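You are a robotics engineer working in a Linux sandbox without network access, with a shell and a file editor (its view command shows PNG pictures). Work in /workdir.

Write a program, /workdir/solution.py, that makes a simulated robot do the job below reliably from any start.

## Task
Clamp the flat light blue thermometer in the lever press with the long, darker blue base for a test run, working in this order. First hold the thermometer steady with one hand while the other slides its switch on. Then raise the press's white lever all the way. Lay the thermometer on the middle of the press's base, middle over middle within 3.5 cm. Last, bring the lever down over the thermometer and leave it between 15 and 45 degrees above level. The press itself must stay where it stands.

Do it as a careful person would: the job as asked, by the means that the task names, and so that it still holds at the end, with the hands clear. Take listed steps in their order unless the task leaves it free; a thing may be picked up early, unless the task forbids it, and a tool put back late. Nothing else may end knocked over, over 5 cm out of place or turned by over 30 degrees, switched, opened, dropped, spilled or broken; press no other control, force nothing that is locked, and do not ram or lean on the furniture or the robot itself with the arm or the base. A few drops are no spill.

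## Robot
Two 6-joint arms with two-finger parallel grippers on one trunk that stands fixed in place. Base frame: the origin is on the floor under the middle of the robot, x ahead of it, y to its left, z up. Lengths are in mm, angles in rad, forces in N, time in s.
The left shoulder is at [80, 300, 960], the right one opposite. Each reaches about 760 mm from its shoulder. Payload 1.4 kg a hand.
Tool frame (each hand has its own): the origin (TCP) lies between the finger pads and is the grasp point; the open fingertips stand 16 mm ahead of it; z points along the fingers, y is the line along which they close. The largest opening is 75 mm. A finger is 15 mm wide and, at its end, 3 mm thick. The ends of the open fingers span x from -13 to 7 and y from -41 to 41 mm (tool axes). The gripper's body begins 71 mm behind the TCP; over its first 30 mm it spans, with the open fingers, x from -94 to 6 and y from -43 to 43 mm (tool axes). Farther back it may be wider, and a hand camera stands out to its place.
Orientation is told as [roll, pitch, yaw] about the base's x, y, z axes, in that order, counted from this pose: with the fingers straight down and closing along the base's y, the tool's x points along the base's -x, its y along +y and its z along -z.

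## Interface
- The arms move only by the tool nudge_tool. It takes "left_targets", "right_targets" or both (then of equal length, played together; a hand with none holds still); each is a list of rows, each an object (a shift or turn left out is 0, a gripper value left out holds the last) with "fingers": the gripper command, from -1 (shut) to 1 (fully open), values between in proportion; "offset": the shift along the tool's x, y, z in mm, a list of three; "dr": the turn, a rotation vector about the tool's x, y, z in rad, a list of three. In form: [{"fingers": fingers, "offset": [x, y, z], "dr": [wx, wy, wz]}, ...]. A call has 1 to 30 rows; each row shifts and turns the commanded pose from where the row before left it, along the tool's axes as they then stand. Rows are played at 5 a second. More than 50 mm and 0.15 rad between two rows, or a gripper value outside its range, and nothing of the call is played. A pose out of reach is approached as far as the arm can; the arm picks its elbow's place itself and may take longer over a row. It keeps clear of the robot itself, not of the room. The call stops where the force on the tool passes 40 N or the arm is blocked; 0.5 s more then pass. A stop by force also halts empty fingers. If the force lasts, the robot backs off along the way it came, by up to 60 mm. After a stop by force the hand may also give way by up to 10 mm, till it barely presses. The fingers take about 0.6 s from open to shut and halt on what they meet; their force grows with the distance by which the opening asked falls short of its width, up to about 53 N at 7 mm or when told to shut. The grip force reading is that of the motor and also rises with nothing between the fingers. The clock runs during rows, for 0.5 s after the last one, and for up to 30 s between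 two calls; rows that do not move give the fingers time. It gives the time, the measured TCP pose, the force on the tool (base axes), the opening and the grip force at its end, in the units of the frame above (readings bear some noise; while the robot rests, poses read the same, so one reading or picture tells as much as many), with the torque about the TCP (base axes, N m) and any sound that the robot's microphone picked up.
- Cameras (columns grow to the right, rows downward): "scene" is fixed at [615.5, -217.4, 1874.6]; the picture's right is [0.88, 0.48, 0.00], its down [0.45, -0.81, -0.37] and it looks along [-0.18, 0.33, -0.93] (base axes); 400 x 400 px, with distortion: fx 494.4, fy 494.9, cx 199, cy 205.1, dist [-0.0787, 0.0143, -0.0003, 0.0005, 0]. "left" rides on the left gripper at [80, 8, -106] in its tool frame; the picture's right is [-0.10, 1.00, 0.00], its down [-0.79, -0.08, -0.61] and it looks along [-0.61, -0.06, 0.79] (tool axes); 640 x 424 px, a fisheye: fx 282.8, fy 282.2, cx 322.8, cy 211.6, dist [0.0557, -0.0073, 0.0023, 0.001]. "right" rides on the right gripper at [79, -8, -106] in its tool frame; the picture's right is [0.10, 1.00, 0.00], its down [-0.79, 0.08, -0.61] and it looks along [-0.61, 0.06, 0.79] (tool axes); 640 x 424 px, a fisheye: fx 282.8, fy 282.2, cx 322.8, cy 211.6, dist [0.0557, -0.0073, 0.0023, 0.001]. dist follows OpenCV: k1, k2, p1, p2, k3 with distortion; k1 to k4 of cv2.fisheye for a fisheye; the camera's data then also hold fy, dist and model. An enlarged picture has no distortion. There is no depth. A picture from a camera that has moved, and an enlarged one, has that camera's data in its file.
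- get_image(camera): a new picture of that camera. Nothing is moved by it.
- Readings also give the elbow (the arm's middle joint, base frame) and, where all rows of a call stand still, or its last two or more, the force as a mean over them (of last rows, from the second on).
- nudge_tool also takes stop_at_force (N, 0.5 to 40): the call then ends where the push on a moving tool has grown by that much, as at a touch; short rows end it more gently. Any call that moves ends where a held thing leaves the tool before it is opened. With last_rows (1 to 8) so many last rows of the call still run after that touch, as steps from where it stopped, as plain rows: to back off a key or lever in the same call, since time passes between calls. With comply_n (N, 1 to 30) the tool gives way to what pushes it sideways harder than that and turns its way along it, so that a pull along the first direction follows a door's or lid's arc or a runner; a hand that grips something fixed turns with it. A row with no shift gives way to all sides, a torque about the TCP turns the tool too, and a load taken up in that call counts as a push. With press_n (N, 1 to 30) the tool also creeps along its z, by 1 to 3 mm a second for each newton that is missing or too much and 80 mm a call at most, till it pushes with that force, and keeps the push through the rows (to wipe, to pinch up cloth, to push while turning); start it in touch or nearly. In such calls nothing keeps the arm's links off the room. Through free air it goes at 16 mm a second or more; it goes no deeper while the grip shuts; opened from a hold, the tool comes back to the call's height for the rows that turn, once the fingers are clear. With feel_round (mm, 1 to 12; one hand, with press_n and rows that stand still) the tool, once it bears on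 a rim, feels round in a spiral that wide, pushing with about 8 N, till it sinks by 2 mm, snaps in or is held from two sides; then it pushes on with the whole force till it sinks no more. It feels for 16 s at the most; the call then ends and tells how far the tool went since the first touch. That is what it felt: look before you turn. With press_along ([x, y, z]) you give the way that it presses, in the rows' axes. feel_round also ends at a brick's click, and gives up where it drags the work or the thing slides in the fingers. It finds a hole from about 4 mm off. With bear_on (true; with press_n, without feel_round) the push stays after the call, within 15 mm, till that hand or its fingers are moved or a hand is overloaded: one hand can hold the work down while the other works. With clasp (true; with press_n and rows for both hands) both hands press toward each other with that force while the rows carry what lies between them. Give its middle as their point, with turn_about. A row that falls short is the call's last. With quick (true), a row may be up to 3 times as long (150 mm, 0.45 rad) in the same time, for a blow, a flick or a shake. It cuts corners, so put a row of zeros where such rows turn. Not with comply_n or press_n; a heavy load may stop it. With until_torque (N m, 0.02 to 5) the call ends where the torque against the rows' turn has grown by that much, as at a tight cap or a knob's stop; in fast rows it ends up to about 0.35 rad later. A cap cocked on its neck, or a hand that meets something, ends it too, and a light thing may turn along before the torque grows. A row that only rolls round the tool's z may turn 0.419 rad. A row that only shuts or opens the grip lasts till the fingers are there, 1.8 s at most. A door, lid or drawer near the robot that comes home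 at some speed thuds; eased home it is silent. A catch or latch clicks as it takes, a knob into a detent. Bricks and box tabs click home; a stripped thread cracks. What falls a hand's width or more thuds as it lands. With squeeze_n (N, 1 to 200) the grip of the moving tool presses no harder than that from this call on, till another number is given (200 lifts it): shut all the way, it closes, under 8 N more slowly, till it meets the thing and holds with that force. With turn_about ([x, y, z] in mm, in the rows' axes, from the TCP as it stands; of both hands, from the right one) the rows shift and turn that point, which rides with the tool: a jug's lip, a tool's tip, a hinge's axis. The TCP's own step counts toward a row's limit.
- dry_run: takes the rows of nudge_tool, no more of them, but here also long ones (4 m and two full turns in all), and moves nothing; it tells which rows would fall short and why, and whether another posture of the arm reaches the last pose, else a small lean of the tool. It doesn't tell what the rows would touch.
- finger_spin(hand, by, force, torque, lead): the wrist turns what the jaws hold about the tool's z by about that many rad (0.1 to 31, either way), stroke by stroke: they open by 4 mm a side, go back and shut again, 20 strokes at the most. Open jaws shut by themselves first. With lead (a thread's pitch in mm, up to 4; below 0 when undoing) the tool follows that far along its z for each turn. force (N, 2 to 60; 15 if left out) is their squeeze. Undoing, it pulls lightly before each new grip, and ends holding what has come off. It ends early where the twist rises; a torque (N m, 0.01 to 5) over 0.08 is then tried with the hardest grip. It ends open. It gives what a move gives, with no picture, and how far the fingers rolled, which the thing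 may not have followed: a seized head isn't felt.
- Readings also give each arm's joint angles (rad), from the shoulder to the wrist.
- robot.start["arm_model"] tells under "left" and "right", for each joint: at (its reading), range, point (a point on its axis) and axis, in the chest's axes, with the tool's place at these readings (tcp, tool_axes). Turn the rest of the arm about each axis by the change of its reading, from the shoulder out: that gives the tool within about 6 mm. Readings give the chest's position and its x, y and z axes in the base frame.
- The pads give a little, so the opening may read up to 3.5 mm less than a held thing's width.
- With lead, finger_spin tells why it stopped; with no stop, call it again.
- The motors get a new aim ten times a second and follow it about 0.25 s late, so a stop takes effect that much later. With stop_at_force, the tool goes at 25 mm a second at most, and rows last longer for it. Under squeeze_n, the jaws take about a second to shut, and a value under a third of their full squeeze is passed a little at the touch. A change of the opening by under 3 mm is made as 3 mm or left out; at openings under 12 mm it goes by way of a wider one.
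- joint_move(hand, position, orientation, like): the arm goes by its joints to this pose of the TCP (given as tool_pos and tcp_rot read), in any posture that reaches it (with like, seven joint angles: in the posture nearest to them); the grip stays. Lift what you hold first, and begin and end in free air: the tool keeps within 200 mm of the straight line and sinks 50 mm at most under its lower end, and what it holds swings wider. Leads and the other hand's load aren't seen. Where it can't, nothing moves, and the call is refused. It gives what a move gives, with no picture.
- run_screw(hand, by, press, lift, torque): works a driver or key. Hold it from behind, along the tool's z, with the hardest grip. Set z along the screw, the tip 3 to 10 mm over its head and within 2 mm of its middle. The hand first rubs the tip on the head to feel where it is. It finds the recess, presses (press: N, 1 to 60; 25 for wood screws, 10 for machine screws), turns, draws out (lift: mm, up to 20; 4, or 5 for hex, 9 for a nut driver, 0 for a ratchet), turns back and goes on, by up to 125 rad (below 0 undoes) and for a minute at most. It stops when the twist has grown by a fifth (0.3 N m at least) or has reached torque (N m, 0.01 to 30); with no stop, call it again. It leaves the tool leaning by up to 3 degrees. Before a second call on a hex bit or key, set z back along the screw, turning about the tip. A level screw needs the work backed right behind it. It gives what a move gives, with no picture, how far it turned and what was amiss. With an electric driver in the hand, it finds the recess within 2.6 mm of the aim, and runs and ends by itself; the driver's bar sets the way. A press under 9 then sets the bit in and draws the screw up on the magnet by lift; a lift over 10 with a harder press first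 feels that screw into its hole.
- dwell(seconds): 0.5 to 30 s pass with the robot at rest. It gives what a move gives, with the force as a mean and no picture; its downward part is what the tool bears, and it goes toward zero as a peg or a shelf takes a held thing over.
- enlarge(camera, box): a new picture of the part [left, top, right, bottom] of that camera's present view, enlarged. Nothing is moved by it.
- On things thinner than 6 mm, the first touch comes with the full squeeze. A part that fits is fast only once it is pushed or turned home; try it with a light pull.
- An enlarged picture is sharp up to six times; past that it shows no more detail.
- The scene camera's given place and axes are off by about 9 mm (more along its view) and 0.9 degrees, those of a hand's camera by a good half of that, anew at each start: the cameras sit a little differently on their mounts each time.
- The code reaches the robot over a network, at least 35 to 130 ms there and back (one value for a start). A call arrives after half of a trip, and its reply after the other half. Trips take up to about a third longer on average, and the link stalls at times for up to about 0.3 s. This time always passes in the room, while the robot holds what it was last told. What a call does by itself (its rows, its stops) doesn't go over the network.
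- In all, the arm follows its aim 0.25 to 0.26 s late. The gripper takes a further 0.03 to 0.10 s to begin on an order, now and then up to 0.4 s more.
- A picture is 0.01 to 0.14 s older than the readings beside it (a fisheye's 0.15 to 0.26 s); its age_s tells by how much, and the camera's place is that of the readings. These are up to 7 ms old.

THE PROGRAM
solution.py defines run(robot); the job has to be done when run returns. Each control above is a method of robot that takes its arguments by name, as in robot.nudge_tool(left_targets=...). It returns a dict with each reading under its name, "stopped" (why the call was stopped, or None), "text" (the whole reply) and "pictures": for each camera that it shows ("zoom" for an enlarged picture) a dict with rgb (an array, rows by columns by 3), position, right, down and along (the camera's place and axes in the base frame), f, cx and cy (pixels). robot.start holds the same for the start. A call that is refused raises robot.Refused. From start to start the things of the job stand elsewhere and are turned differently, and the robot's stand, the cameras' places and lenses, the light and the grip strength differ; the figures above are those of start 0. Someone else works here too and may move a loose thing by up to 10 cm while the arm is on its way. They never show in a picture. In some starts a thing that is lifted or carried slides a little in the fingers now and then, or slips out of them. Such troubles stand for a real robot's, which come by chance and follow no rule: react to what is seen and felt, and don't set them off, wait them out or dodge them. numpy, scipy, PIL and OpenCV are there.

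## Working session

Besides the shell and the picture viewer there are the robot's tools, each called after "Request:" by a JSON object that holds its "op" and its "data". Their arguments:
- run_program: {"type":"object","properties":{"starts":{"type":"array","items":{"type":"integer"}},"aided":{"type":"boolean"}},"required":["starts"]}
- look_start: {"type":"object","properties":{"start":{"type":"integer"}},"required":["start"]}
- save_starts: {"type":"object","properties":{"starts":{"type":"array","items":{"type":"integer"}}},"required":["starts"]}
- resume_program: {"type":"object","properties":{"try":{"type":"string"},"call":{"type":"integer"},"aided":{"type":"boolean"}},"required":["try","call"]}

Start 0 reads:
t: 0.0
left_tool_pos: [302.9, 300.7, 892.6]
left_tcp_rot: [-0.004, 0.01, 0.0]
left_ft_force: [0.0, 0.4, -0.2]
left_ft_torque: [0.0, 0.04, -0.02]
left_finger_gap: 75.0
left_grasp_force: 0.0
left_joint angles: [-0.005, 0.127, 0.0, 2.046, 0.979, 1.567, -0.005]
left_elbow: [113.0, 300.1, 1222.2]
right_tool_pos: [303.0, -300.1, 884.2]
right_tcp_rot: [-0.005, 0.011, 0.01]
right_ft_force: [0.4, 0.3, -0.2]
right_ft_torque: [-0.01, 0.03, 0.02]
right_finger_gap: 75.0
right_grasp_force: 0.1
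right_joint angles: [0.005, 0.14, 0.0, 2.066, 0.946, 1.576, -0.007]
right_elbow: [117.2, -300.1, 1221.0]
chest position: [0.2, 0.0, 960.1]
chest axes: [[1.0, 0.0, 0.0], [0.0, 1.0, 0.0], [0.0, 0.0, 1.0]]
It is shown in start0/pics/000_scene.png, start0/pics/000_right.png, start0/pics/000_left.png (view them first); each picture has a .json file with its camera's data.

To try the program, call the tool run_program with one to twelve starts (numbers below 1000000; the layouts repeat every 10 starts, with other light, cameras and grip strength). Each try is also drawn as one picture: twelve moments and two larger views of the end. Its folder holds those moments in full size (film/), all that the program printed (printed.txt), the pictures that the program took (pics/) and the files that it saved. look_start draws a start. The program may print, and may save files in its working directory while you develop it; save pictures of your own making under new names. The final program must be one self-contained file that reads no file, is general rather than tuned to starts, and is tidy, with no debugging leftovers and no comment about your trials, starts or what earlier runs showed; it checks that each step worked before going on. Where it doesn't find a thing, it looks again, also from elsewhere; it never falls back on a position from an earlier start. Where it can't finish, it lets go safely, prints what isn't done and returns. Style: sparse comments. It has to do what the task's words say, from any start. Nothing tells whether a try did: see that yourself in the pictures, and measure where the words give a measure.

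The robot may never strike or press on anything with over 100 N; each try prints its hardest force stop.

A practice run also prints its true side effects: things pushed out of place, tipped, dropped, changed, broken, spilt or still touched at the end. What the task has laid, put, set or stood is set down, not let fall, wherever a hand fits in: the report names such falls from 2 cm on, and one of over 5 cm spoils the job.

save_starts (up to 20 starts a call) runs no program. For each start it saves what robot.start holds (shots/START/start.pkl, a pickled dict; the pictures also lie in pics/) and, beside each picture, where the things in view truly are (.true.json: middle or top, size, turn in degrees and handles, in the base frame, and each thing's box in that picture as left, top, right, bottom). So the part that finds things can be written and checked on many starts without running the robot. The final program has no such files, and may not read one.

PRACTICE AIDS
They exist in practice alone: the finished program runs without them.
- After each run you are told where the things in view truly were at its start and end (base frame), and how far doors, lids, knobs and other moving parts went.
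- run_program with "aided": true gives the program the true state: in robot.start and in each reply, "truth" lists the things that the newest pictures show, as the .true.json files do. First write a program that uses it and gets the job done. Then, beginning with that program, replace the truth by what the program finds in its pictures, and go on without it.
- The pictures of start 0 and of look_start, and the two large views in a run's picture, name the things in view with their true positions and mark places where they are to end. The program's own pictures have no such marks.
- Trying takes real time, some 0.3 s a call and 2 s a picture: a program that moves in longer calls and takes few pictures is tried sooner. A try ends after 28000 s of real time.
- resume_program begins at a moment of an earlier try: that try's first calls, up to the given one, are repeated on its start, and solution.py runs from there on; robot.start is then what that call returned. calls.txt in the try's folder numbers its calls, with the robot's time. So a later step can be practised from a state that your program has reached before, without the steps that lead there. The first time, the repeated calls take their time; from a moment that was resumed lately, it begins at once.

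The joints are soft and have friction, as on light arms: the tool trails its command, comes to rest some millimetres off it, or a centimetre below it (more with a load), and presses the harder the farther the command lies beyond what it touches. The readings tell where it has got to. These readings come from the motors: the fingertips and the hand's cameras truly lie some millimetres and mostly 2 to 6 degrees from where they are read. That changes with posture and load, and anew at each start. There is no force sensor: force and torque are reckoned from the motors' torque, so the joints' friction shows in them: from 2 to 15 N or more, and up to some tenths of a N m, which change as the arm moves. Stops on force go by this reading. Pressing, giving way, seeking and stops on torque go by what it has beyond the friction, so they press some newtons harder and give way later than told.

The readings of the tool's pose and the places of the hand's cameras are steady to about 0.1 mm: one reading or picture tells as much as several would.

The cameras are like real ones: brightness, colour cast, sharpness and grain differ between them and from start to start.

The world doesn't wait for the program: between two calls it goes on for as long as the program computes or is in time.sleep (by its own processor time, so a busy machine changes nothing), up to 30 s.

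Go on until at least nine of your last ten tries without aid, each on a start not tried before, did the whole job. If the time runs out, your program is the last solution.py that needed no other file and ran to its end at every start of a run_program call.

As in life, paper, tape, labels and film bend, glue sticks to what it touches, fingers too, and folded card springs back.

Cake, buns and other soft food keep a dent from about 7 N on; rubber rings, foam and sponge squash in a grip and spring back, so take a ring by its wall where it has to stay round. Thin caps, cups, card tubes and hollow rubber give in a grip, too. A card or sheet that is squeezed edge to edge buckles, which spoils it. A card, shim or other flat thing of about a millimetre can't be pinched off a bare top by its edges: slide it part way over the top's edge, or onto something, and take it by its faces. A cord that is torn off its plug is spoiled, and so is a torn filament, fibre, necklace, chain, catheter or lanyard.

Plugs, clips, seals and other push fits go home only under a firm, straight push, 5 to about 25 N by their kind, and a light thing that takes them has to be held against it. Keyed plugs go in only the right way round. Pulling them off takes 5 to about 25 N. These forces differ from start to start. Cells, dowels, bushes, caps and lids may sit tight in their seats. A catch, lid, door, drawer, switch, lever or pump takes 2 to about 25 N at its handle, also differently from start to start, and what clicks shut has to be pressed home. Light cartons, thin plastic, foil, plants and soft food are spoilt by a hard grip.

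```bash
cd /workdir; ls -laR . | head -50; cat start0/pics/*.json; nproc; python3 -V
```

```text
.:
total 16
drwxr-xr-x  4 agent agent 4096 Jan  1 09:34 .
drwxr-xr-x 22 root  root  4096 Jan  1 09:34 ..
drwxr-xr-x  2 agent agent 4096 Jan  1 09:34 pics
drwxr-xr-x  3 agent agent 4096 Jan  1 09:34 start0

./pics:
total 8
drwxr-xr-x 2 agent agent 4096 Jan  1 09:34 .
drwxr-xr-x 4 agent agent 4096 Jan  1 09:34 ..

./start0:
total 12
drwxr-xr-x 3 agent agent 4096 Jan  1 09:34 .
drwxr-xr-x 4 agent agent 4096 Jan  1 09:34 ..
drwxr-xr-x 2 agent agent 4096 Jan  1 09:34 pics

./start0/pics:
total 1128
drwxr-xr-x 2 agent agent   4096 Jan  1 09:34 .
drwxr-xr-x 3 agent agent   4096 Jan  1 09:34 ..
-rw-r--r-- 1 agent agent    272 Jan  1  1970 000_left.json
-rw-r--r-- 1 agent agent 431558 Jan  1  1970 000_left.png
-rw-r--r-- 1 agent agent    269 Jan  1  1970 000_right.json
-rw-r--r-- 1 agent agent 440926 Jan  1  1970 000_right.png
-rw-r--r-- 1 agent agent    274 Jan  1  1970 000_scene.json
-rw-r--r-- 1 agent agent 257418 Jan  1  1970 000_scene.png
{"position": [225.0, 309.4, 1000.2], "right": [0.0968, 0.9953, -0.0058], "down": [0.793, -0.0735, 0.6047], "along": [0.6015, -0.0632, -0.7964], "f": 282.8, "cx": 322.8, "cy": 211.6, "fy": 282.2, "dist": [0.0557, -0.0073, 0.0023, 0.001], "model": "fisheye", "age_s": 0.243}{"position": [224.8, -308.9, 992.1], "right": [-0.1099, 0.994, -0.0054], "down": [0.7925, 0.0908, 0.603], "along": [0.5998, 0.062, -0.7977], "f": 282.8, "cx": 322.8, "cy": 211.6, "fy": 282.2, "dist": [0.0557, -0.0073, 0.0023, 0.001], "model": "fisheye", "age_s": 0.235}{"position": [615.5, -217.4, 1874.6], "right": [0.8763, 0.4817, 0.0], "down": [0.4469, -0.813, -0.3733], "along": [-0.1798, 0.3271, -0.9277], "f": 494.4, "cx": 199.0, "cy": 205.1, "fy": 494.9, "dist": [-0.0787, 0.0143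, -0.0003, 0.0005, 0], "model": "radial", "age_s": 0.093}2
Python 3.13.15
```

View /workdir/start0/pics/000_scene.png

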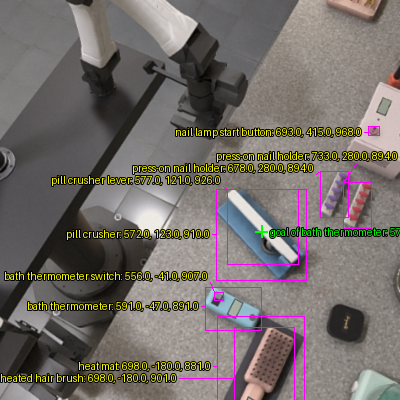

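View /workdir/start0/pics/000_right.png

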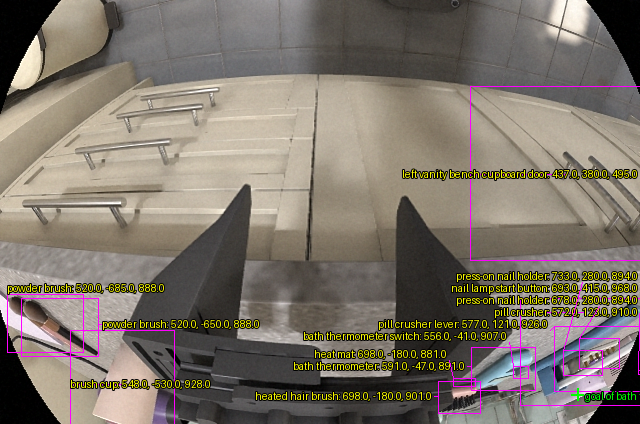

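View /workdir/start0/pics/000_left.png

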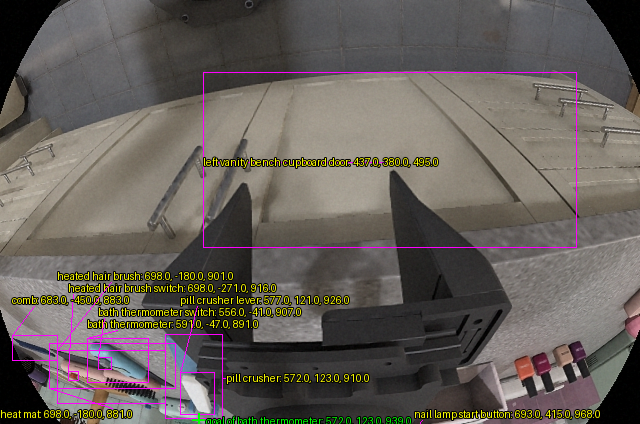

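Request:
{"op": "save_starts", "data": {"starts": [0,1,2,3,4,5,6,7,8,9,10,11,12,13,14,15,16,17,18,19]}}

```text
shots/0: start.pkl, pics/000_scene.true.json, pics/000_right.true.json, pics/000_left.true.json
shots/1: start.pkl, pics/000_scene.true.json, pics/000_right.true.json, pics/000_left.true.json
shots/2: start.pkl, pics/000_scene.true.json, pics/000_right.true.json, pics/000_left.true.json
shots/3: start.pkl, pics/000_scene.true.json, pics/000_right.true.json, pics/000_left.true.json
shots/4: start.pkl, pics/000_scene.true.json, pics/000_right.true.json, pics/000_left.true.json
shots/5: start.pkl, pics/000_scene.true.json, pics/000_right.true.json, pics/000_left.true.json
shots/6: start.pkl, pics/000_scene.true.json, pics/000_right.true.json, pics/000_left.true.json
shots/7: start.pkl, pics/000_scene.true.json, pics/000_right.true.json, pics/000_left.true.json
shots/8: start.pkl, pics/000_scene.true.json, pics/000_right.true.json, pics/000_left.true.json
shots/9: start.pkl, pics/000_scene.true.json, pics/000_right.true.json, pics/000_left.true.json
shots/10: start.pkl, pics/000_scene.true.json, pics/000_right.true.json, pics/000_left.true.json
shots/11: start.pkl, pics/000_scene.true.json, pics/000_right.true.json, pics/000_left.true.json
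shots/12: start.pkl, pics/000_scene.true.json, pics/000_right.true.json, pics/000_left.true.json
shots/13: start.pkl, pics/000_scene.true.json, pics/000_right.true.json, pics/000_left.true.json
shots/14: start.pkl, pics/000_scene.true.json, pics/000_right.true.json, pics/000_left.true.json
shots/15: start.pkl, pics/000_scene.true.json, pics/000_right.true.json, pics/000_left.true.json
shots/16: start.pkl, pics/000_scene.true.json, pics/000_right.true.json, pics/000_left.true.json
shots/17: start.pkl, pics/000_scene.true.json, pics/000_right.true.json, pics/000_left.true.json
shots/18: start.pkl, pics/000_scene.true.json, pics/000_right.true.json, pics/000_left.true.json
shots/19: start.pkl, pics/000_scene.true.json, pics/000_right.true.json, pics/000_left.true.json
```

```bash
cd /workdir; ls shots/0 shots/0/pics; cat shots/0/pics/000_scene.true.json; python3 -c "
import pickle
d=pickle.load(open('shots/0/start.pkl','rb'))
def show(d,i=0):
    for k,v in d.items():
        if isinstance(v,dict):
            print(' '*i,k); show(v,i+2)
        elif hasattr(v,'shape') and v.size>20: print(' '*i,k,v.shape)
        else: print(' '*i,k,repr(v)[:1500])
show(d)
"
```

```text
shots/0:
pics
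start.pkl

shots/0/pics:
000_left.json
000_left.png
000_left.true.json
000_right.json
000_right.png
000_right.true.json
000_scene.json
000_scene.png
000_scene.true.json
{"time_s": 0.0, "things": [{"name": "bath thermometer", "centre": [591.0, -47.0, 891.0], "size": [44.0, 110.0, 22.0], "yaw": -90.0, "tilt": 0, "foot_top_z": [880.0, 902.0], "box": [205, 287, 261, 330]}, {"name": "bath thermometer switch", "centre": [556.0, -41.0, 907.0], "handles": [[556.0, -41.0, 909.0]], "moves": "slides", "axis": [0.0, -1.0, 0.0], "now": 0.0, "shut_open": [0.0, 13.0], "box": [214, 292, 223, 300]}, {"name": "pill crusher lever", "centre": [577.0, 121.0, 926.0], "handles": [[498.0, 153.0, 930.0]], "moves": "turns", "axis": [0.37, 0.93, 0.0], "pivot": [651.0, 91.0, 930.0], "now": -0.0, "shut_open": [0.0, 80.0], "box": [227, 189, 298, 264]}, {"name": "pill crusher", "centre": [572.0, 123.0, 910.0], "size": [200.0, 80.0, 60.0], "yaw": -22.0, "tilt": 0, "foot_top_z": [880.0, 940.0], "box": [216, 189, 306, 280]}, {"name": "brush cup", "centre": [548.0, -530.0, 928.0], "size": [72.0, 68.0, 95.0], "yaw": 0.0, "tilt": 0, "foot_top_z": [880.0, 975.0]}, {"name": "press-on nail holder", "centre": [678.0, 280.0, 894.0], "size": [104.0, 26.0, 28.0], "yaw": -90.0, "tilt": 0, "foot_top_z": [880.0, 908.0], "box": [320, 171, 348, 217]}, {"name": "heated hair brush switch", "centre": [698.0, -271.0, 916.0], "handles": [[698.0, -271.0, 918.0]], "moves": "slides", "axis": [0.0, 1.0, 0.0], "now": -0.0, "shut_open": [0.0, 13.0]}, {"name": "powder brush", "centre": [520.0, -650.0, 888.0], "size": [22.0, 22.0, 158.0], "yaw": 0.0, "tilt": 87, "foot_top_z": [872.0, 903.0]}, {"name": "comb", "centre": [683.0, -450.0, 883.0], "size": [170.0, 36.0, 6.0], "yaw": -90.0, "tilt": 2, "foot_top_z": [879.0, 886.0]}, {"name":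 "heat mat", "centre": [698.0, -180.0, 881.0], "size": [300.0, 90.0, 3.0], "yaw": -90.0, "tilt": 0, "foot_top_z": [880.0, 883.0], "box": [217, 316, 304, 413]}, {"name": "nail lamp start button", "centre": [693.0, 415.0, 968.0], "handles": [[693.0, 415.0, 971.0]], "moves": "slides", "axis": [0.0, 0.0, -1.0], "now": -0.0, "shut_open": [0.0, 3.0], "box": [368, 126, 379, 135]}, {"name": "heated hair brush", "centre": [698.0, -180.0, 901.0], "size": [270.0, 58.0, 36.0], "yaw": -90.0, "tilt": 0, "foot_top_z": [883.0, 919.0], "box": [234, 327, 294, 413]}, {"name": "left vanity bench cupboard door", "centre": [437.0, 380.0, 495.0], "handles": [[390.0, 186.0, 716.0]], "moves": "turns", "axis": [0.0, 0.0, -1.0], "pivot": [428.0, 611.0, 494.0], "now": 0.0, "shut_open": [0.0, 94.0]}, {"name": "press-on nail holder", "centre": [733.0, 280.0, 894.0], "size": [104.0, 26.0, 28.0], "yaw": -90.0, "tilt": 0, "foot_top_z": [880.0, 908.0], "box": [343, 182, 371, 228]}, {"name": "powder brush", "centre": [520.0, -685.0, 888.0], "size": [22.0, 22.0, 158.0], "yaw": 0.0, "tilt": 87, "foot_top_z": [872.0, 903.0]}]} stopped None
 text 't: 0.0\nleft_tool_pos: [302.9, 300.7, 892.6]\nleft_tcp_rot: [-0.004, 0.01, 0.0]\nleft_ft_force: [0.0, 0.4, -0.2]\nleft_ft_torque: [0.0, 0.04, -0.02]\nleft_finger_gap: 75.0\nleft_grasp_force: 0.0\nleft_joint angles: [-0.005, 0.127, 0.0, 2.046, 0.979, 1.567, -0.005]\nleft_elbow: [113.0, 300.1, 1222.2]\nright_tool_pos: [303.0, -300.1, 884.2]\nright_tcp_rot: [-0.005, 0.011, 0.01]\nright_ft_force: [0.4, 0.3, -0.2]\nright_ft_torque: [-0.01, 0.03, 0.02]\nright_finger_gap: 75.0\nright_grasp_force: 0.1\nright_joint angles: [0.005, 0.14, 0.0, 2.066, 0.946, 1.576, -0.007]\nright_elbow: [117.2, -300.1, 1221.0]\nchest position: [0.2, 0.0, 960.1]\nchest axes: [[1.0, 0.0, 0.0], [0.0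, 1.0, 0.0], [0.0, 0.0, 1.0]]'
 t 0.0
 left_tool_pos [302.9, 300.7, 892.6]
 left_tcp_rot [-0.004, 0.01, 0.0]
 left_ft_force [0.0, 0.4, -0.2]
 left_ft_torque [0.0, 0.04, -0.02]
 left_finger_gap 75.0
 left_grasp_force 0.0
 left_joint angles [-0.005, 0.127, 0.0, 2.046, 0.979, 1.567, -0.005]
 left_elbow [113.0, 300.1, 1222.2]
 right_tool_pos [303.0, -300.1, 884.2]
 right_tcp_rot [-0.005, 0.011, 0.01]
 right_ft_force [0.4, 0.3, -0.2]
 right_ft_torque [-0.01, 0.03, 0.02]
 right_finger_gap 75.0
 right_grasp_force 0.1
 right_joint angles [0.005, 0.14, 0.0, 2.066, 0.946, 1.576, -0.007]
 right_elbow [117.2, -300.1, 1221.0]
 chest position [0.2, 0.0, 960.1]
 chest axes [[1.0, 0.0, 0.0], [0.0, 1.0, 0.0], [0.0, 0.0, 1.0]]
 pictures
   scene
     position array([ 615.5, -217.4, 1874.6])
     right array([0.8763, 0.4817, 0.    ])
     down array([ 0.4469, -0.813 , -0.3733])
     along array([-0.1798,  0.3271, -0.9277])
     f 494.4
     cx 199.0
     cy 205.1
     fy 494.9
     dist array([-0.0787,  0.0143, -0.0003,  0.0005,  0.    ])
     model 'radial'
     age_s 0.093
     rgb (400, 400, 3)
   right
     position array([ 224.8, -308.9,  992.1])
     right array([-0.1099,  0.994 , -0.0054])
     down array([0.7925, 0.0908, 0.603 ])
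     along array([ 0.5998,  0.062 , -0.7977])
     f 282.8
     cx 322.8
     cy 211.6
     fy 282.2
     dist array([ 0.0557, -0.0073,  0.0023,  0.001 ])
     model 'fisheye'
     age_s 0.235
     rgb (424, 640, 3)
   left
     position array([ 225. ,  309.4, 1000.2])
     right array([ 0.0968,  0.9953, -0.0058])
     down array([ 0.793 , -0.0735,  0.6047])
     along array([ 0.6015, -0.0632, -0.7964])
     f 282.8
     cx 322.8
     cy 211.6
     fy 282.2
     dist array([ 0.0557, -0.0073,  0.0023,  0.001 ])
     model 'fisheye'
     age_s 0.243
     rgb (424, 640, 3)
 arm_model
   left
     at [-0.00489, 0.12689, 0.0, 2.04605, 0.97861, 1.56661, -0.00524]
     range [[-2.58309, 3.01942], [-1.53589, 2.05949], [0.0, 0.0], [0.03491, 3.05433], [-1.53589, 1.53589], [0.03491, 3.10669], [-2.05949, 2.05949]]
     point [[60.0, 300.0, -40.9], [80.0, 300.1, 0.0], [80.0, 300.1, 0.0], [113.4, 300.2, 261.9], [349.3, 301.4, 172.5], [388.1, 301.6, 98.2], [348.2, 301.3, 63.3]]
     axis [[0.0, 0.0, -1.0], [-0.0049, 1.0, 0.0], [0.0, 0.0, 0.0], [-0.0049, 1.0, 0.0], [-0.0049, 1.0, 0.0], [0.9999, 0.0049, -0.01], [0.01, 0.0042, 0.9999]]
     slides [False, False, False, False, False, False, False]
     tcp [302.9, 300.7, -67.3]
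     tool_axes [[-1.0, 0.0004, 0.01], [0.0003, 1.0, -0.0042], [-0.01, -0.0042, -0.9999]]
   right
     at [0.00489, 0.1405, 0.0, 2.06682, 0.94562, 1.57638, -0.00646]
     range [[-2.58309, 3.01942], [-1.53589, 2.05949], [0.0, 0.0], [0.03491, 3.05433], [-1.53589, 1.53589], [0.03491, 3.10669], [-2.05949, 2.05949]]
     point [[60.0, -300.0, -40.9], [80.0, -299.9, 0.0], [80.0, -299.9, 0.0], [117.0, -299.7, 261.4], [349.6, -298.6, 164.0], [388.3, -298.4, 89.6], [348.4, -298.8, 54.7]]
     axis [[0.0, 0.0, 1.0], [-0.0048, 1.0, 0.0], [0.0, 0.0, 0.0], [-0.0048, 1.0, 0.0], [-0.0048, 1.0, 0.0], [-0.9999, -0.0048, 0.0113], [-0.0113, -0.0057, -0.9999]]
     slides [False, False, False, False, False, False, False]
     tcp [302.9, -300.1, -75.7]
     tool_axes [[-0.9999, -0.0113, 0.0113], [-0.0113, 0.9999, -0.0056], [-0.0113, -0.0057, -0.9999]]
```

```bash
cd /workdir; python3 -c "
import pickle, numpy as np, cv2
ims=[]
for s in range(20):
    d=pickle.load(open(f'shots/{s}/start.pkl','rb'))
    im=np.array(d['pictures']['scene']['rgb']).copy()
    cv2.putText(im,str(s),(5,20),0,0.7,(255,255,0),2)
    ims.append(im)
for j in range(2):
    a=ims[j*10:j*10+10]+[ims[0]*0]*2
    m=np.vstack([np.hstack(a[i*4:i*4+4]) for i in range(3)])
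    cv2.imwrite(f'/tmp/m{j}.png',m[:,:,::-1])
"
```

```text
(no output)
```

View /tmp/m0.png

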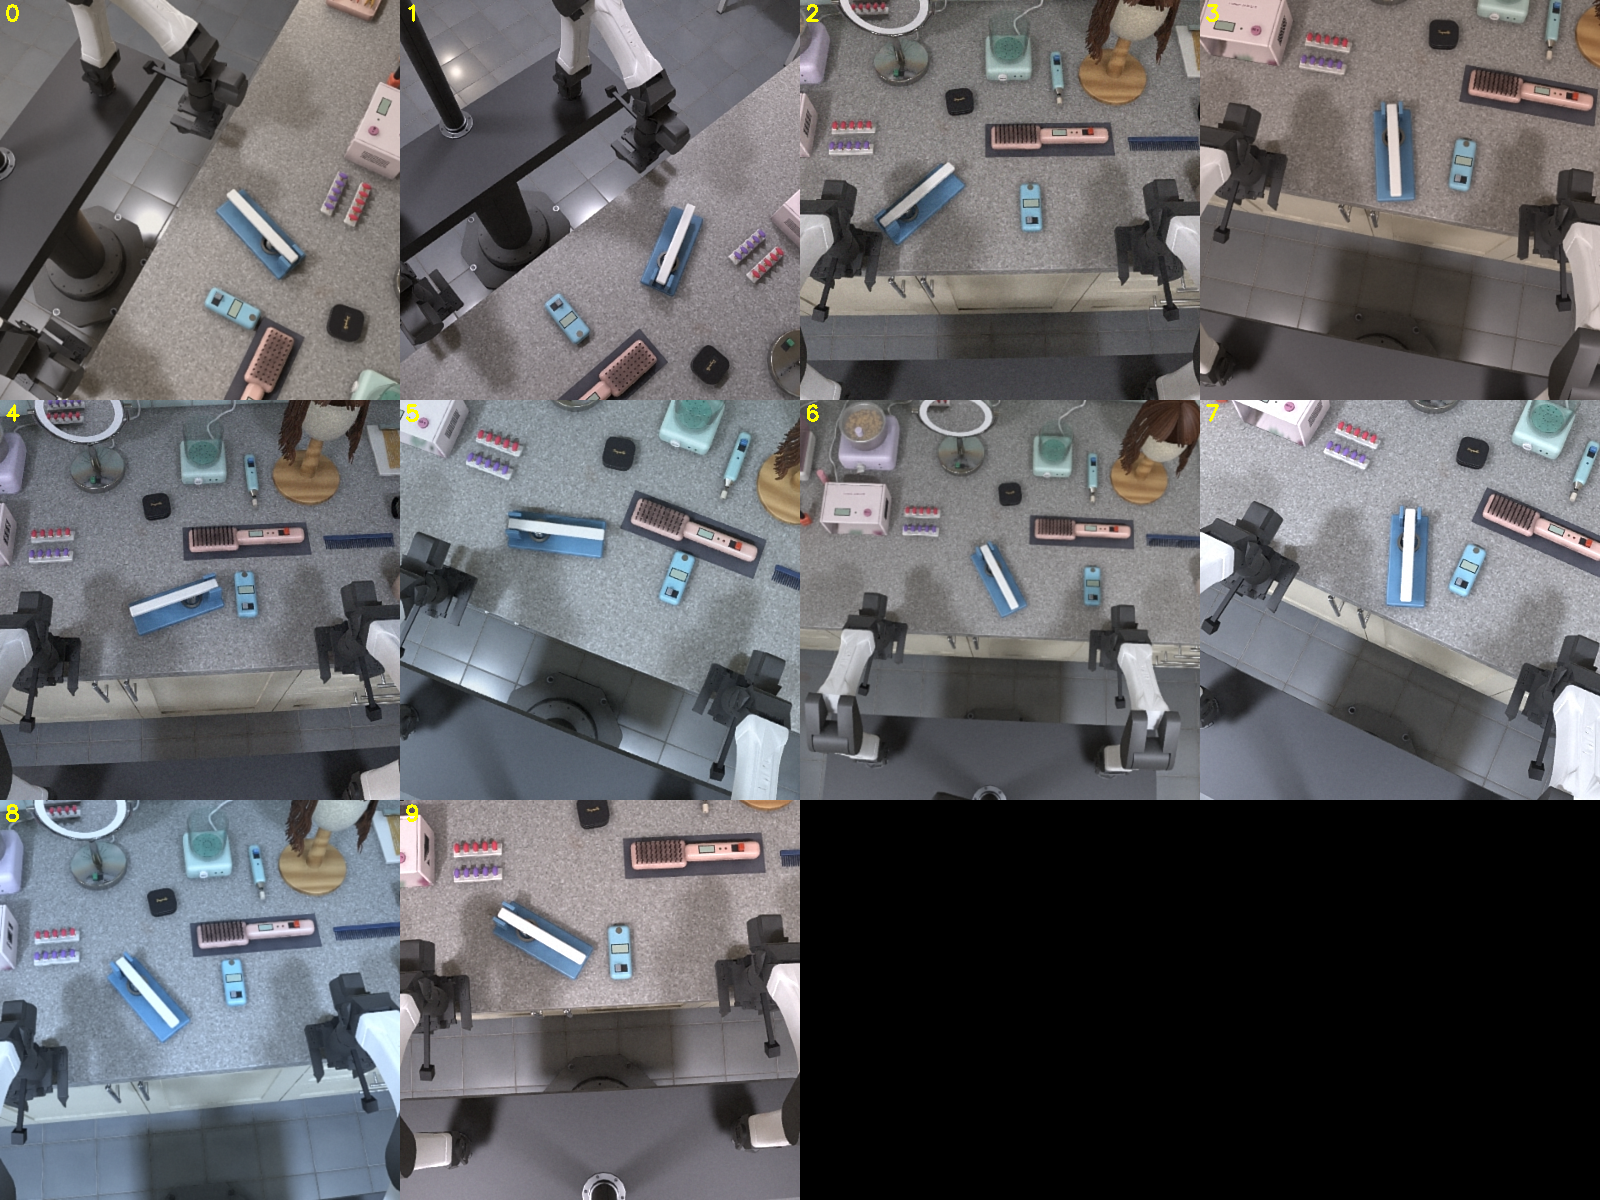

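View /tmp/m1.png

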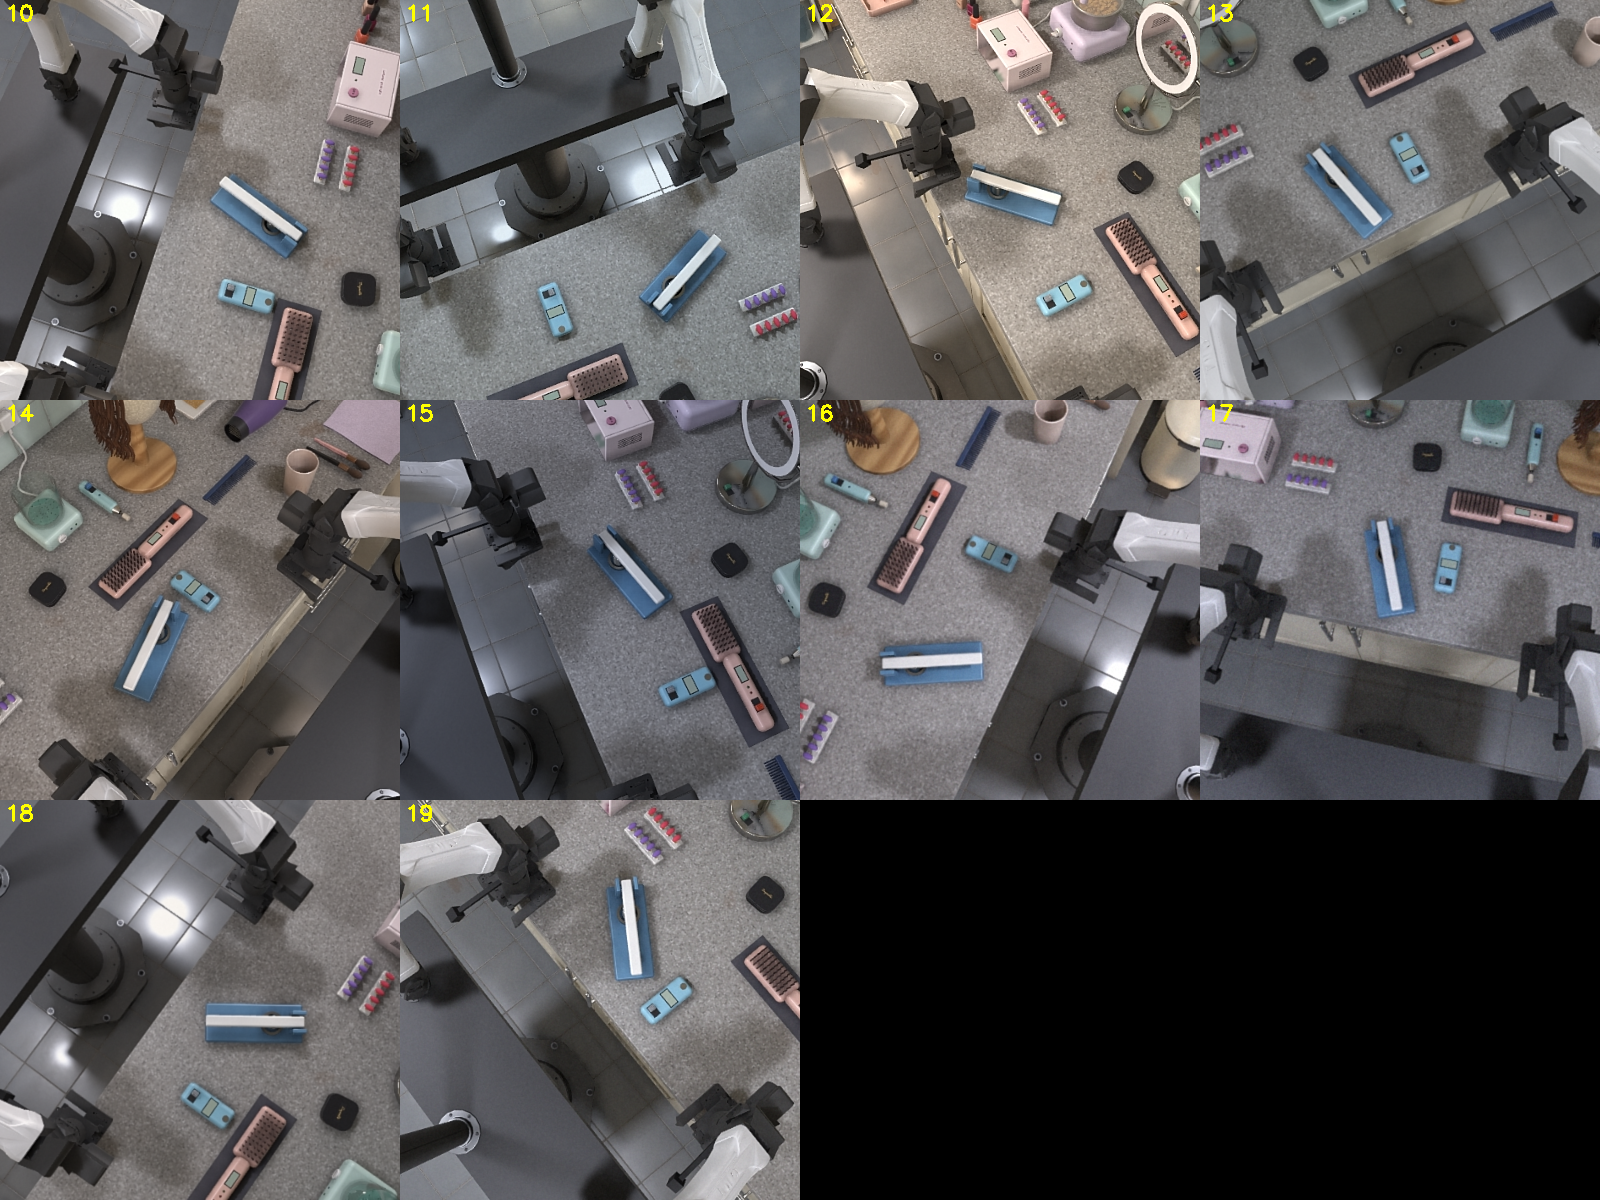

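```bash
cd /workdir; python3 -c "
import json,pickle
for s in range(20):
    d=json.load(open(f'shots/{s}/pics/000_scene.true.json'))
    st=pickle.load(open(f'shots/{s}/start.pkl','rb'))
    print('--',s,st['pictures']['scene']['position'],st['chest position'],st['left_tool_pos'],st['right_tool_pos'])
    for t in d['things']:
        if 'thermo' in t['name'] or 'crusher' in t['name']:
            print('   ',{k:v for k,v in t.items() if k not in('box','moves','tilt')})
"
```

```text
-- 0 [ 615.5 -217.4 1874.6] [0.2, 0.0, 960.1] [302.9, 300.7, 892.6] [303.0, -300.1, 884.2]
    {'name': 'bath thermometer', 'centre': [591.0, -47.0, 891.0], 'size': [44.0, 110.0, 22.0], 'yaw': -90.0, 'foot_top_z': [880.0, 902.0]}
    {'name': 'bath thermometer switch', 'centre': [556.0, -41.0, 907.0], 'handles': [[556.0, -41.0, 909.0]], 'axis': [0.0, -1.0, 0.0], 'now': 0.0, 'shut_open': [0.0, 13.0]}
    {'name': 'pill crusher lever', 'centre': [577.0, 121.0, 926.0], 'handles': [[498.0, 153.0, 930.0]], 'axis': [0.37, 0.93, 0.0], 'pivot': [651.0, 91.0, 930.0], 'now': -0.0, 'shut_open': [0.0, 80.0]}
    {'name': 'pill crusher', 'centre': [572.0, 123.0, 910.0], 'size': [200.0, 80.0, 60.0], 'yaw': -22.0, 'foot_top_z': [880.0, 940.0]}
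-- 1 [ 685.5 -143.8 1861.4] [0.1, -0.2, 960.1] [305.3, 300.0, 884.5] [305.1, -299.5, 884.3]
    {'name': 'bath thermometer', 'centre': [540.0, -86.0, 891.0], 'size': [44.0, 110.0, 22.0], 'yaw': -90.0, 'foot_top_z': [880.0, 902.0]}
    {'name': 'bath thermometer switch', 'centre': [505.0, -80.0, 907.0], 'handles': [[505.0, -80.0, 909.0]], 'axis': [0.0, -1.0, 0.0], 'now': 0.0, 'shut_open': [0.0, 13.0]}
    {'name': 'pill crusher lever', 'centre': [574.0, 188.0, 926.0], 'handles': [[537.0, 265.0, 930.0]], 'axis': [0.9, 0.44, 0.0], 'pivot': [609.0, 116.0, 930.0], 'now': -0.0, 'shut_open': [0.0, 80.0]}
    {'name': 'pill crusher', 'centre': [572.0, 193.0, 910.0], 'size': [200.0, 80.0, 60.0], 'yaw': -64.0, 'foot_top_z': [880.0, 940.0]}
-- 2 [  87.     8.2 1827.4] [-0.2, 0.0, 960.1] [307.8, 297.5, 885.6] [306.4, -299.7, 884.6]
    {'name': 'bath thermometer', 'centre': [473.0, -78.0, 891.0], 'size': [44.0, 110.0, 22.0], 'yaw': -90.0, 'foot_top_z': [880.0, 902.0]}
    {'name': 'bath thermometer switch', 'centre': [438.0, -72.0, 907.0], 'handles': [[438.0, -72.0, 909.0]], 'axis': [0.0, -1.0, 0.0], 'now': 0.0, 'shut_open': [0.0, 13.0]}
    {'name': 'pill crusher lever', 'centre': [485.0, 167.0, 926.0], 'handles': [[544.0, 105.0, 930.0]], 'axis': [-0.72, -0.69, 0.0], 'pivot': [430.0, 224.0, 930.0], 'now': -0.0, 'shut_open': [0.0, 80.0]}
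    {'name': 'pill crusher', 'centre': [489.0, 163.0, 910.0], 'size': [200.0, 80.0, 60.0], 'yaw': 134.0, 'foot_top_z': [880.0, 940.0]}
-- 3 [ 254.4  -30.2 1854.5] [-0.0, 0.1, 960.0] [397.6, 297.9, 885.1] [396.2, -299.0, 884.2]
    {'name': 'bath thermometer', 'centre': [559.0, -109.0, 891.0], 'size': [44.0, 110.0, 22.0], 'yaw': -90.0, 'foot_top_z': [880.0, 902.0]}
    {'name': 'bath thermometer switch', 'centre': [524.0, -103.0, 907.0], 'handles': [[524.0, -103.0, 909.0]], 'axis': [0.0, -1.0, 0.0], 'now': 0.0, 'shut_open': [0.0, 13.0]}
    {'name': 'pill crusher lever', 'centre': [560.0, 37.0, 926.0], 'handles': [[477.0, 17.0, 930.0]], 'axis': [-0.23, 0.97, 0.0], 'pivot': [638.0, 56.0, 930.0], 'now': -0.0, 'shut_open': [0.0, 80.0]}
    {'name': 'pill crusher', 'centre': [555.0, 36.0, 910.0], 'size': [200.0, 80.0, 60.0], 'yaw': 13.0, 'foot_top_z': [880.0, 940.0]}
-- 4 [  78.5   13.5 1826.4] [0.1, -0.2, 959.9] [306.3, 300.5, 885.5] [303.4, -300.4, 885.0]
    {'name': 'bath thermometer', 'centre': [505.0, -115.0, 891.0], 'size': [44.0, 110.0, 22.0], 'yaw': -90.0, 'foot_top_z': [880.0, 902.0]}
    {'name': 'bath thermometer switch', 'centre': [470.0, -109.0, 907.0], 'handles': [[470.0, -109.0, 909.0]], 'axis': [0.0, -1.0, 0.0], 'now': 0.0, 'shut_open': [0.0, 13.0]}
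    {'name': 'pill crusher lever', 'centre': [490.0, 35.0, 926.0], 'handles': [[464.0, 116.0, 930.0]], 'axis': [0.95, 0.3, 0.0], 'pivot': [514.0, -41.0, 930.0], 'now': -0.0, 'shut_open': [0.0, 80.0]}
    {'name': 'pill crusher', 'centre': [488.0, 40.0, 910.0], 'size': [200.0, 80.0, 60.0], 'yaw': -72.0, 'foot_top_z': [880.0, 940.0]}
-- 5 [ 339.5  -33.8 1893.5] [-0.1, -0.2, 960.0] [305.3, 299.8, 899.0] [306.3, -302.0, 884.5]
    {'name': 'bath thermometer', 'centre': [545.0, -128.0, 891.0], 'size': [44.0, 110.0, 22.0], 'yaw': -90.0, 'foot_top_z': [880.0, 902.0]}
    {'name': 'bath thermometer switch', 'centre': [510.0, -122.0, 907.0], 'handles': [[510.0, -122.0, 909.0]], 'axis': [0.0, -1.0, 0.0], 'now': 0.0, 'shut_open': [0.0, 13.0]}
    {'name': 'pill crusher lever', 'centre': [541.0, 144.0, 926.0], 'handles': [[561.0, 61.0, 930.0]], 'axis': [-0.97, -0.24, 0.0], 'pivot': [521.0, 221.0, 930.0], 'now': -0.0, 'shut_open': [0.0, 80.0]}
    {'name': 'pill crusher', 'centre': [542.0, 139.0, 910.0], 'size': [200.0, 80.0, 60.0], 'yaw': 104.0, 'foot_top_z': [880.0, 940.0]}
-- 6 [ 138.4  -17.  2212.9] [-0.0, 0.1, 959.8] [306.4, 300.1, 884.4] [305.8, -299.6, 884.4]
    {'name': 'bath thermometer', 'centre': [535.0, -257.0, 891.0], 'size': [44.0, 110.0, 22.0], 'yaw': -90.0, 'foot_top_z': [880.0, 902.0]}
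    {'name': 'bath thermometer switch', 'centre': [500.0, -251.0, 907.0], 'handles': [[500.0, -251.0, 909.0]], 'axis': [0.0, -1.0, 0.0], 'now': 0.0, 'shut_open': [0.0, 13.0]}
    {'name': 'pill crusher lever', 'centre': [546.0, 5.0, 926.0], 'handles': [[471.0, -36.0, 930.0]], 'axis': [-0.48, 0.88, 0.0], 'pivot': [616.0, 43.0, 930.0], 'now': -0.0, 'shut_open': [0.0, 80.0]}
    {'name': 'pill crusher', 'centre': [541.0, 2.0, 910.0], 'size': [200.0, 80.0, 60.0], 'yaw': 29.0, 'foot_top_z': [880.0, 940.0]}
-- 7 [ 189.3  -63.9 1859. ] [0.1, 0.4, 960.1] [305.2, 299.8, 884.8] [307.9, -298.9, 884.4]
    {'name': 'bath thermometer', 'centre': [545.0, -65.0, 891.0], 'size': [44.0, 110.0, 22.0], 'yaw': -90.0, 'foot_top_z': [880.0, 902.0]}
    {'name': 'bath thermometer switch', 'centre': [510.0, -59.0, 907.0], 'handles': [[510.0, -59.0, 909.0]], 'axis': [0.0, -1.0, 0.0], 'now': 0.0, 'shut_open': [0.0, 13.0]}
    {'name': 'pill crusher lever', 'centre': [519.0, 58.0, 926.0], 'handles': [[440.0, 26.0, 930.0]], 'axis': [-0.37, 0.93, 0.0], 'pivot': [593.0, 88.0, 930.0], 'now': -0.0, 'shut_open': [0.0, 80.0]}
    {'name': 'pill crusher', 'centre': [514.0, 56.0, 910.0], 'size': [200.0, 80.0, 60.0], 'yaw': 22.0, 'foot_top_z': [880.0, 940.0]}
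-- 8 [ 205.3   19.4 1835.4] [-0.1, 0.1, 960.1] [396.8, 301.6, 885.5] [398.7, -301.1, 884.3]
    {'name': 'bath thermometer', 'centre': [628.0, -113.0, 891.0], 'size': [44.0, 110.0, 22.0], 'yaw': -90.0, 'foot_top_z': [880.0, 902.0]}
    {'name': 'bath thermometer switch', 'centre': [593.0, -107.0, 907.0], 'handles': [[593.0, -107.0, 909.0]], 'axis': [0.0, -1.0, 0.0], 'now': 0.0, 'shut_open': [0.0, 13.0]}
    {'name': 'pill crusher lever', 'centre': [614.0, 81.0, 926.0], 'handles': [[543.0, 33.0, 930.0]], 'axis': [-0.57, 0.82, 0.0], 'pivot': [679.0, 126.0, 930.0], 'now': -0.0, 'shut_open': [0.0, 80.0]}
    {'name': 'pill crusher', 'centre': [609.0, 78.0, 910.0], 'size': [200.0, 80.0, 60.0], 'yaw': 35.0, 'foot_top_z': [880.0, 940.0]}
-- 9 [2.5280e+02 7.0000e-01 1.8749e+03] [-0.0, 0.1, 959.8] [307.1, 298.3, 884.7] [309.0, -303.6, 885.6]
    {'name': 'bath thermometer', 'centre': [445.0, -59.0, 891.0], 'size': [44.0, 110.0, 22.0], 'yaw': -90.0, 'foot_top_z': [880.0, 902.0]}
    {'name': 'bath thermometer switch', 'centre': [410.0, -53.0, 907.0], 'handles': [[410.0, -53.0, 909.0]], 'axis': [0.0, -1.0, 0.0], 'now': 0.0, 'shut_open': [0.0, 13.0]}
    {'name': 'pill crusher lever', 'centre': [483.0, 103.0, 926.0], 'handles': [[436.0, 31.0, 930.0]], 'axis': [-0.83, 0.55, 0.0], 'pivot': [527.0, 169.0, 930.0], 'now': -0.0, 'shut_open': [0.0, 80.0]}
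    {'name': 'pill crusher', 'centre': [480.0, 98.0, 910.0], 'size': [200.0, 80.0, 60.0], 'yaw': 57.0, 'foot_top_z': [880.0, 940.0]}
-- 10 [ 537.4 -198.6 1889.9] [0.0, -0.0, 959.9] [302.8, 300.2, 888.9] [302.9, -300.3, 884.8]
    {'name': 'bath thermometer', 'centre': [591.0, -47.0, 891.0], 'size': [44.0, 110.0, 22.0], 'yaw': -90.0, 'foot_top_z': [880.0, 902.0]}
    {'name': 'bath thermometer switch', 'centre': [556.0, -41.0, 907.0], 'handles': [[556.0, -41.0, 909.0]], 'axis': [0.0, -1.0, 0.0], 'now': 0.0, 'shut_open': [0.0, 13.0]}
    {'name': 'pill crusher lever', 'centre': [577.0, 121.0, 926.0], 'handles': [[498.0, 153.0, 930.0]], 'axis': [0.37, 0.93, 0.0], 'pivot': [651.0, 91.0, 930.0], 'now': -0.0, 'shut_open': [0.0, 80.0]}
    {'name': 'pill crusher', 'centre': [572.0, 123.0, 910.0], 'size': [200.0, 80.0, 60.0], 'yaw': -22.0, 'foot_top_z': [880.0, 940.0]}
-- 11 [ 6.1940e+02 -1.5000e+00  1.8909e+03] [-0.1, -0.0, 960.0] [305.8, 300.0, 884.5] [305.2, -299.7, 884.1]
    {'name': 'bath thermometer', 'centre': [540.0, -86.0, 891.0], 'size': [44.0, 110.0, 22.0], 'yaw': -90.0, 'foot_top_z': [880.0, 902.0]}
    {'name': 'bath thermometer switch', 'centre': [505.0, -80.0, 907.0], 'handles': [[505.0, -80.0, 909.0]], 'axis': [0.0, -1.0, 0.0], 'now': 0.0, 'shut_open': [0.0, 13.0]}
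    {'name': 'pill crusher lever', 'centre': [574.0, 188.0, 926.0], 'handles': [[537.0, 265.0, 930.0]], 'axis': [0.9, 0.44, 0.0], 'pivot': [609.0, 116.0, 930.0], 'now': -0.0, 'shut_open': [0.0, 80.0]}
    {'name': 'pill crusher', 'centre': [572.0, 193.0, 910.0], 'size': [200.0, 80.0, 60.0], 'yaw': -64.0, 'foot_top_z': [880.0, 940.0]}
-- 12 [ 211.  -267.7 1821.1] [-0.0, -0.1, 960.0] [307.9, 302.9, 885.1] [306.4, -299.6, 884.5]
    {'name': 'bath thermometer', 'centre': [473.0, -78.0, 891.0], 'size': [44.0, 110.0, 22.0], 'yaw': -90.0, 'foot_top_z': [880.0, 902.0]}
    {'name': 'bath thermometer switch', 'centre': [438.0, -72.0, 907.0], 'handles': [[438.0, -72.0, 909.0]], 'axis': [0.0, -1.0, 0.0], 'now': 0.0, 'shut_open': [0.0, 13.0]}
    {'name': 'pill crusher lever', 'centre': [485.0, 167.0, 926.0], 'handles': [[544.0, 105.0, 930.0]], 'axis': [-0.72, -0.69, 0.0], 'pivot': [430.0, 224.0, 930.0], 'now': -0.0, 'shut_open': [0.0, 80.0]}
    {'name': 'pill crusher', 'centre': [489.0, 163.0, 910.0], 'size': [200.0, 80.0, 60.0], 'yaw': 134.0, 'foot_top_z': [880.0, 940.0]}
-- 13 [ 266.3   78.3 1857.7] [-0.1, -0.0, 960.1] [397.5, 302.8, 884.8] [395.9, -300.6, 884.4]
    {'name': 'bath thermometer', 'centre': [559.0, -109.0, 891.0], 'size': [44.0, 110.0, 22.0], 'yaw': -90.0, 'foot_top_z': [880.0, 902.0]}
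    {'name': 'bath thermometer switch', 'centre': [524.0, -103.0, 907.0], 'handles': [[524.0, -103.0, 909.0]], 'axis': [0.0, -1.0, 0.0], 'now': 0.0, 'shut_open': [0.0, 13.0]}
    {'name': 'pill crusher lever', 'centre': [560.0, 37.0, 926.0], 'handles': [[477.0, 17.0, 930.0]], 'axis': [-0.23, 0.97, 0.0], 'pivot': [638.0, 56.0, 930.0], 'now': -0.0, 'shut_open': [0.0, 80.0]}
    {'name': 'pill crusher', 'centre': [555.0, 36.0, 910.0], 'size': [200.0, 80.0, 60.0], 'yaw': 13.0, 'foot_top_z': [880.0, 940.0]}
-- 14 [ 177.1  235.5 1825.8] [-0.1, 0.0, 959.9] [306.4, 302.5, 884.6] [302.8, -301.9, 884.5]
    {'name': 'bath thermometer', 'centre': [505.0, -115.0, 891.0], 'size': [44.0, 110.0, 22.0], 'yaw': -90.0, 'foot_top_z': [880.0, 902.0]}
    {'name': 'bath thermometer switch', 'centre': [470.0, -109.0, 907.0], 'handles': [[470.0, -109.0, 909.0]], 'axis': [0.0, -1.0, 0.0], 'now': 0.0, 'shut_open': [0.0, 13.0]}
    {'name': 'pill crusher lever', 'centre': [490.0, 35.0, 926.0], 'handles': [[464.0, 116.0, 930.0]], 'axis': [0.95, 0.3, 0.0], 'pivot': [514.0, -41.0, 930.0], 'now': -0.0, 'shut_open': [0.0, 80.0]}
    {'name': 'pill crusher', 'centre': [488.0, 40.0, 910.0], 'size': [200.0, 80.0, 60.0], 'yaw': -72.0, 'foot_top_z': [880.0, 940.0]}
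-- 15 [ 328.7 -241.7 1853.8] [-0.2, 0.1, 960.0] [306.9, 297.9, 895.8] [306.3, -299.3, 884.5]
    {'name': 'bath thermometer', 'centre': [545.0, -128.0, 891.0], 'size': [44.0, 110.0, 22.0], 'yaw': -90.0, 'foot_top_z': [880.0, 902.0]}
    {'name': 'bath thermometer switch', 'centre': [510.0, -122.0, 907.0], 'handles': [[510.0, -122.0, 909.0]], 'axis': [0.0, -1.0, 0.0], 'now': 0.0, 'shut_open': [0.0, 13.0]}
    {'name': 'pill crusher lever', 'centre': [541.0, 144.0, 926.0], 'handles': [[561.0, 61.0, 930.0]], 'axis': [-0.97, -0.24, 0.0], 'pivot': [521.0, 221.0, 930.0], 'now': -0.0, 'shut_open': [0.0, 80.0]}
    {'name': 'pill crusher', 'centre': [542.0, 139.0, 910.0], 'size': [200.0, 80.0, 60.0], 'yaw': 104.0, 'foot_top_z': [880.0, 940.0]}
-- 16 [ 367.7   59.8 1898.5] [0.0, -0.0, 960.0] [305.8, 299.9, 884.5] [306.0, -300.5, 884.5]
    {'name': 'bath thermometer', 'centre': [535.0, -257.0, 891.0], 'size': [44.0, 110.0, 22.0], 'yaw': -90.0, 'foot_top_z': [880.0, 902.0]}
    {'name': 'bath thermometer switch', 'centre': [500.0, -251.0, 907.0], 'handles': [[500.0, -251.0, 909.0]], 'axis': [0.0, -1.0, 0.0], 'now': 0.0, 'shut_open': [0.0, 13.0]}
    {'name': 'pill crusher lever', 'centre': [546.0, 5.0, 926.0], 'handles': [[471.0, -36.0, 930.0]], 'axis': [-0.48, 0.88, 0.0], 'pivot': [616.0, 43.0, 930.0], 'now': -0.0, 'shut_open': [0.0, 80.0]}
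    {'name': 'pill crusher', 'centre': [541.0, 2.0, 910.0], 'size': [200.0, 80.0, 60.0], 'yaw': 29.0, 'foot_top_z': [880.0, 940.0]}
-- 17 [ 170.8  -35.  1855.2] [0.2, 0.2, 960.0] [304.9, 300.1, 884.8] [308.0, -298.8, 884.5]
    {'name': 'bath thermometer', 'centre': [545.0, -65.0, 891.0], 'size': [44.0, 110.0, 22.0], 'yaw': -90.0, 'foot_top_z': [880.0, 902.0]}
    {'name': 'bath thermometer switch', 'centre': [510.0, -59.0, 907.0], 'handles': [[510.0, -59.0, 909.0]], 'axis': [0.0, -1.0, 0.0], 'now': 0.0, 'shut_open': [0.0, 13.0]}
    {'name': 'pill crusher lever', 'centre': [519.0, 58.0, 926.0], 'handles': [[440.0, 26.0, 930.0]], 'axis': [-0.37, 0.93, 0.0], 'pivot': [593.0, 88.0, 930.0], 'now': -0.0, 'shut_open': [0.0, 80.0]}
    {'name': 'pill crusher', 'centre': [514.0, 56.0, 910.0], 'size': [200.0, 80.0, 60.0], 'yaw': 22.0, 'foot_top_z': [880.0, 940.0]}
-- 18 [ 560.2  -65.1 1890.9] [-0.0, -0.0, 960.0] [397.4, 299.4, 885.3] [398.7, -301.0, 884.5]
    {'name': 'bath thermometer', 'centre': [628.0, -113.0, 891.0], 'size': [44.0, 110.0, 22.0], 'yaw': -90.0, 'foot_top_z': [880.0, 902.0]}
    {'name': 'bath thermometer switch', 'centre': [593.0, -107.0, 907.0], 'handles': [[593.0, -107.0, 909.0]], 'axis': [0.0, -1.0, 0.0], 'now': 0.0, 'shut_open': [0.0, 13.0]}
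    {'name': 'pill crusher lever', 'centre': [614.0, 81.0, 926.0], 'handles': [[543.0, 33.0, 930.0]], 'axis': [-0.57, 0.82, 0.0], 'pivot': [679.0, 126.0, 930.0], 'now': -0.0, 'shut_open': [0.0, 80.0]}
    {'name': 'pill crusher', 'centre': [609.0, 78.0, 910.0], 'size': [200.0, 80.0, 60.0], 'yaw': 35.0, 'foot_top_z': [880.0, 940.0]}
-- 19 [ 245.5  -91.9 1867.7] [0.1, -0.2, 960.1] [307.1, 298.8, 884.5] [309.2, -301.1, 886.2]
    {'name': 'bath thermometer', 'centre': [445.0, -59.0, 891.0], 'size': [44.0, 110.0, 22.0], 'yaw': -90.0, 'foot_top_z': [880.0, 902.0]}
    {'name': 'bath thermometer switch', 'centre': [410.0, -53.0, 907.0], 'handles': [[410.0, -53.0, 909.0]], 'axis': [0.0, -1.0, 0.0], 'now': 0.0, 'shut_open': [0.0, 13.0]}
    {'name': 'pill crusher lever', 'centre': [483.0, 103.0, 926.0], 'handles': [[436.0, 31.0, 930.0]], 'axis': [-0.83, 0.55, 0.0], 'pivot': [527.0, 169.0, 930.0], 'now': -0.0, 'shut_open': [0.0, 80.0]}
    {'name': 'pill crusher', 'centre': [480.0, 98.0, 910.0], 'size': [200.0, 80.0, 60.0], 'yaw': 57.0, 'foot_top_z': [880.0, 940.0]}
```

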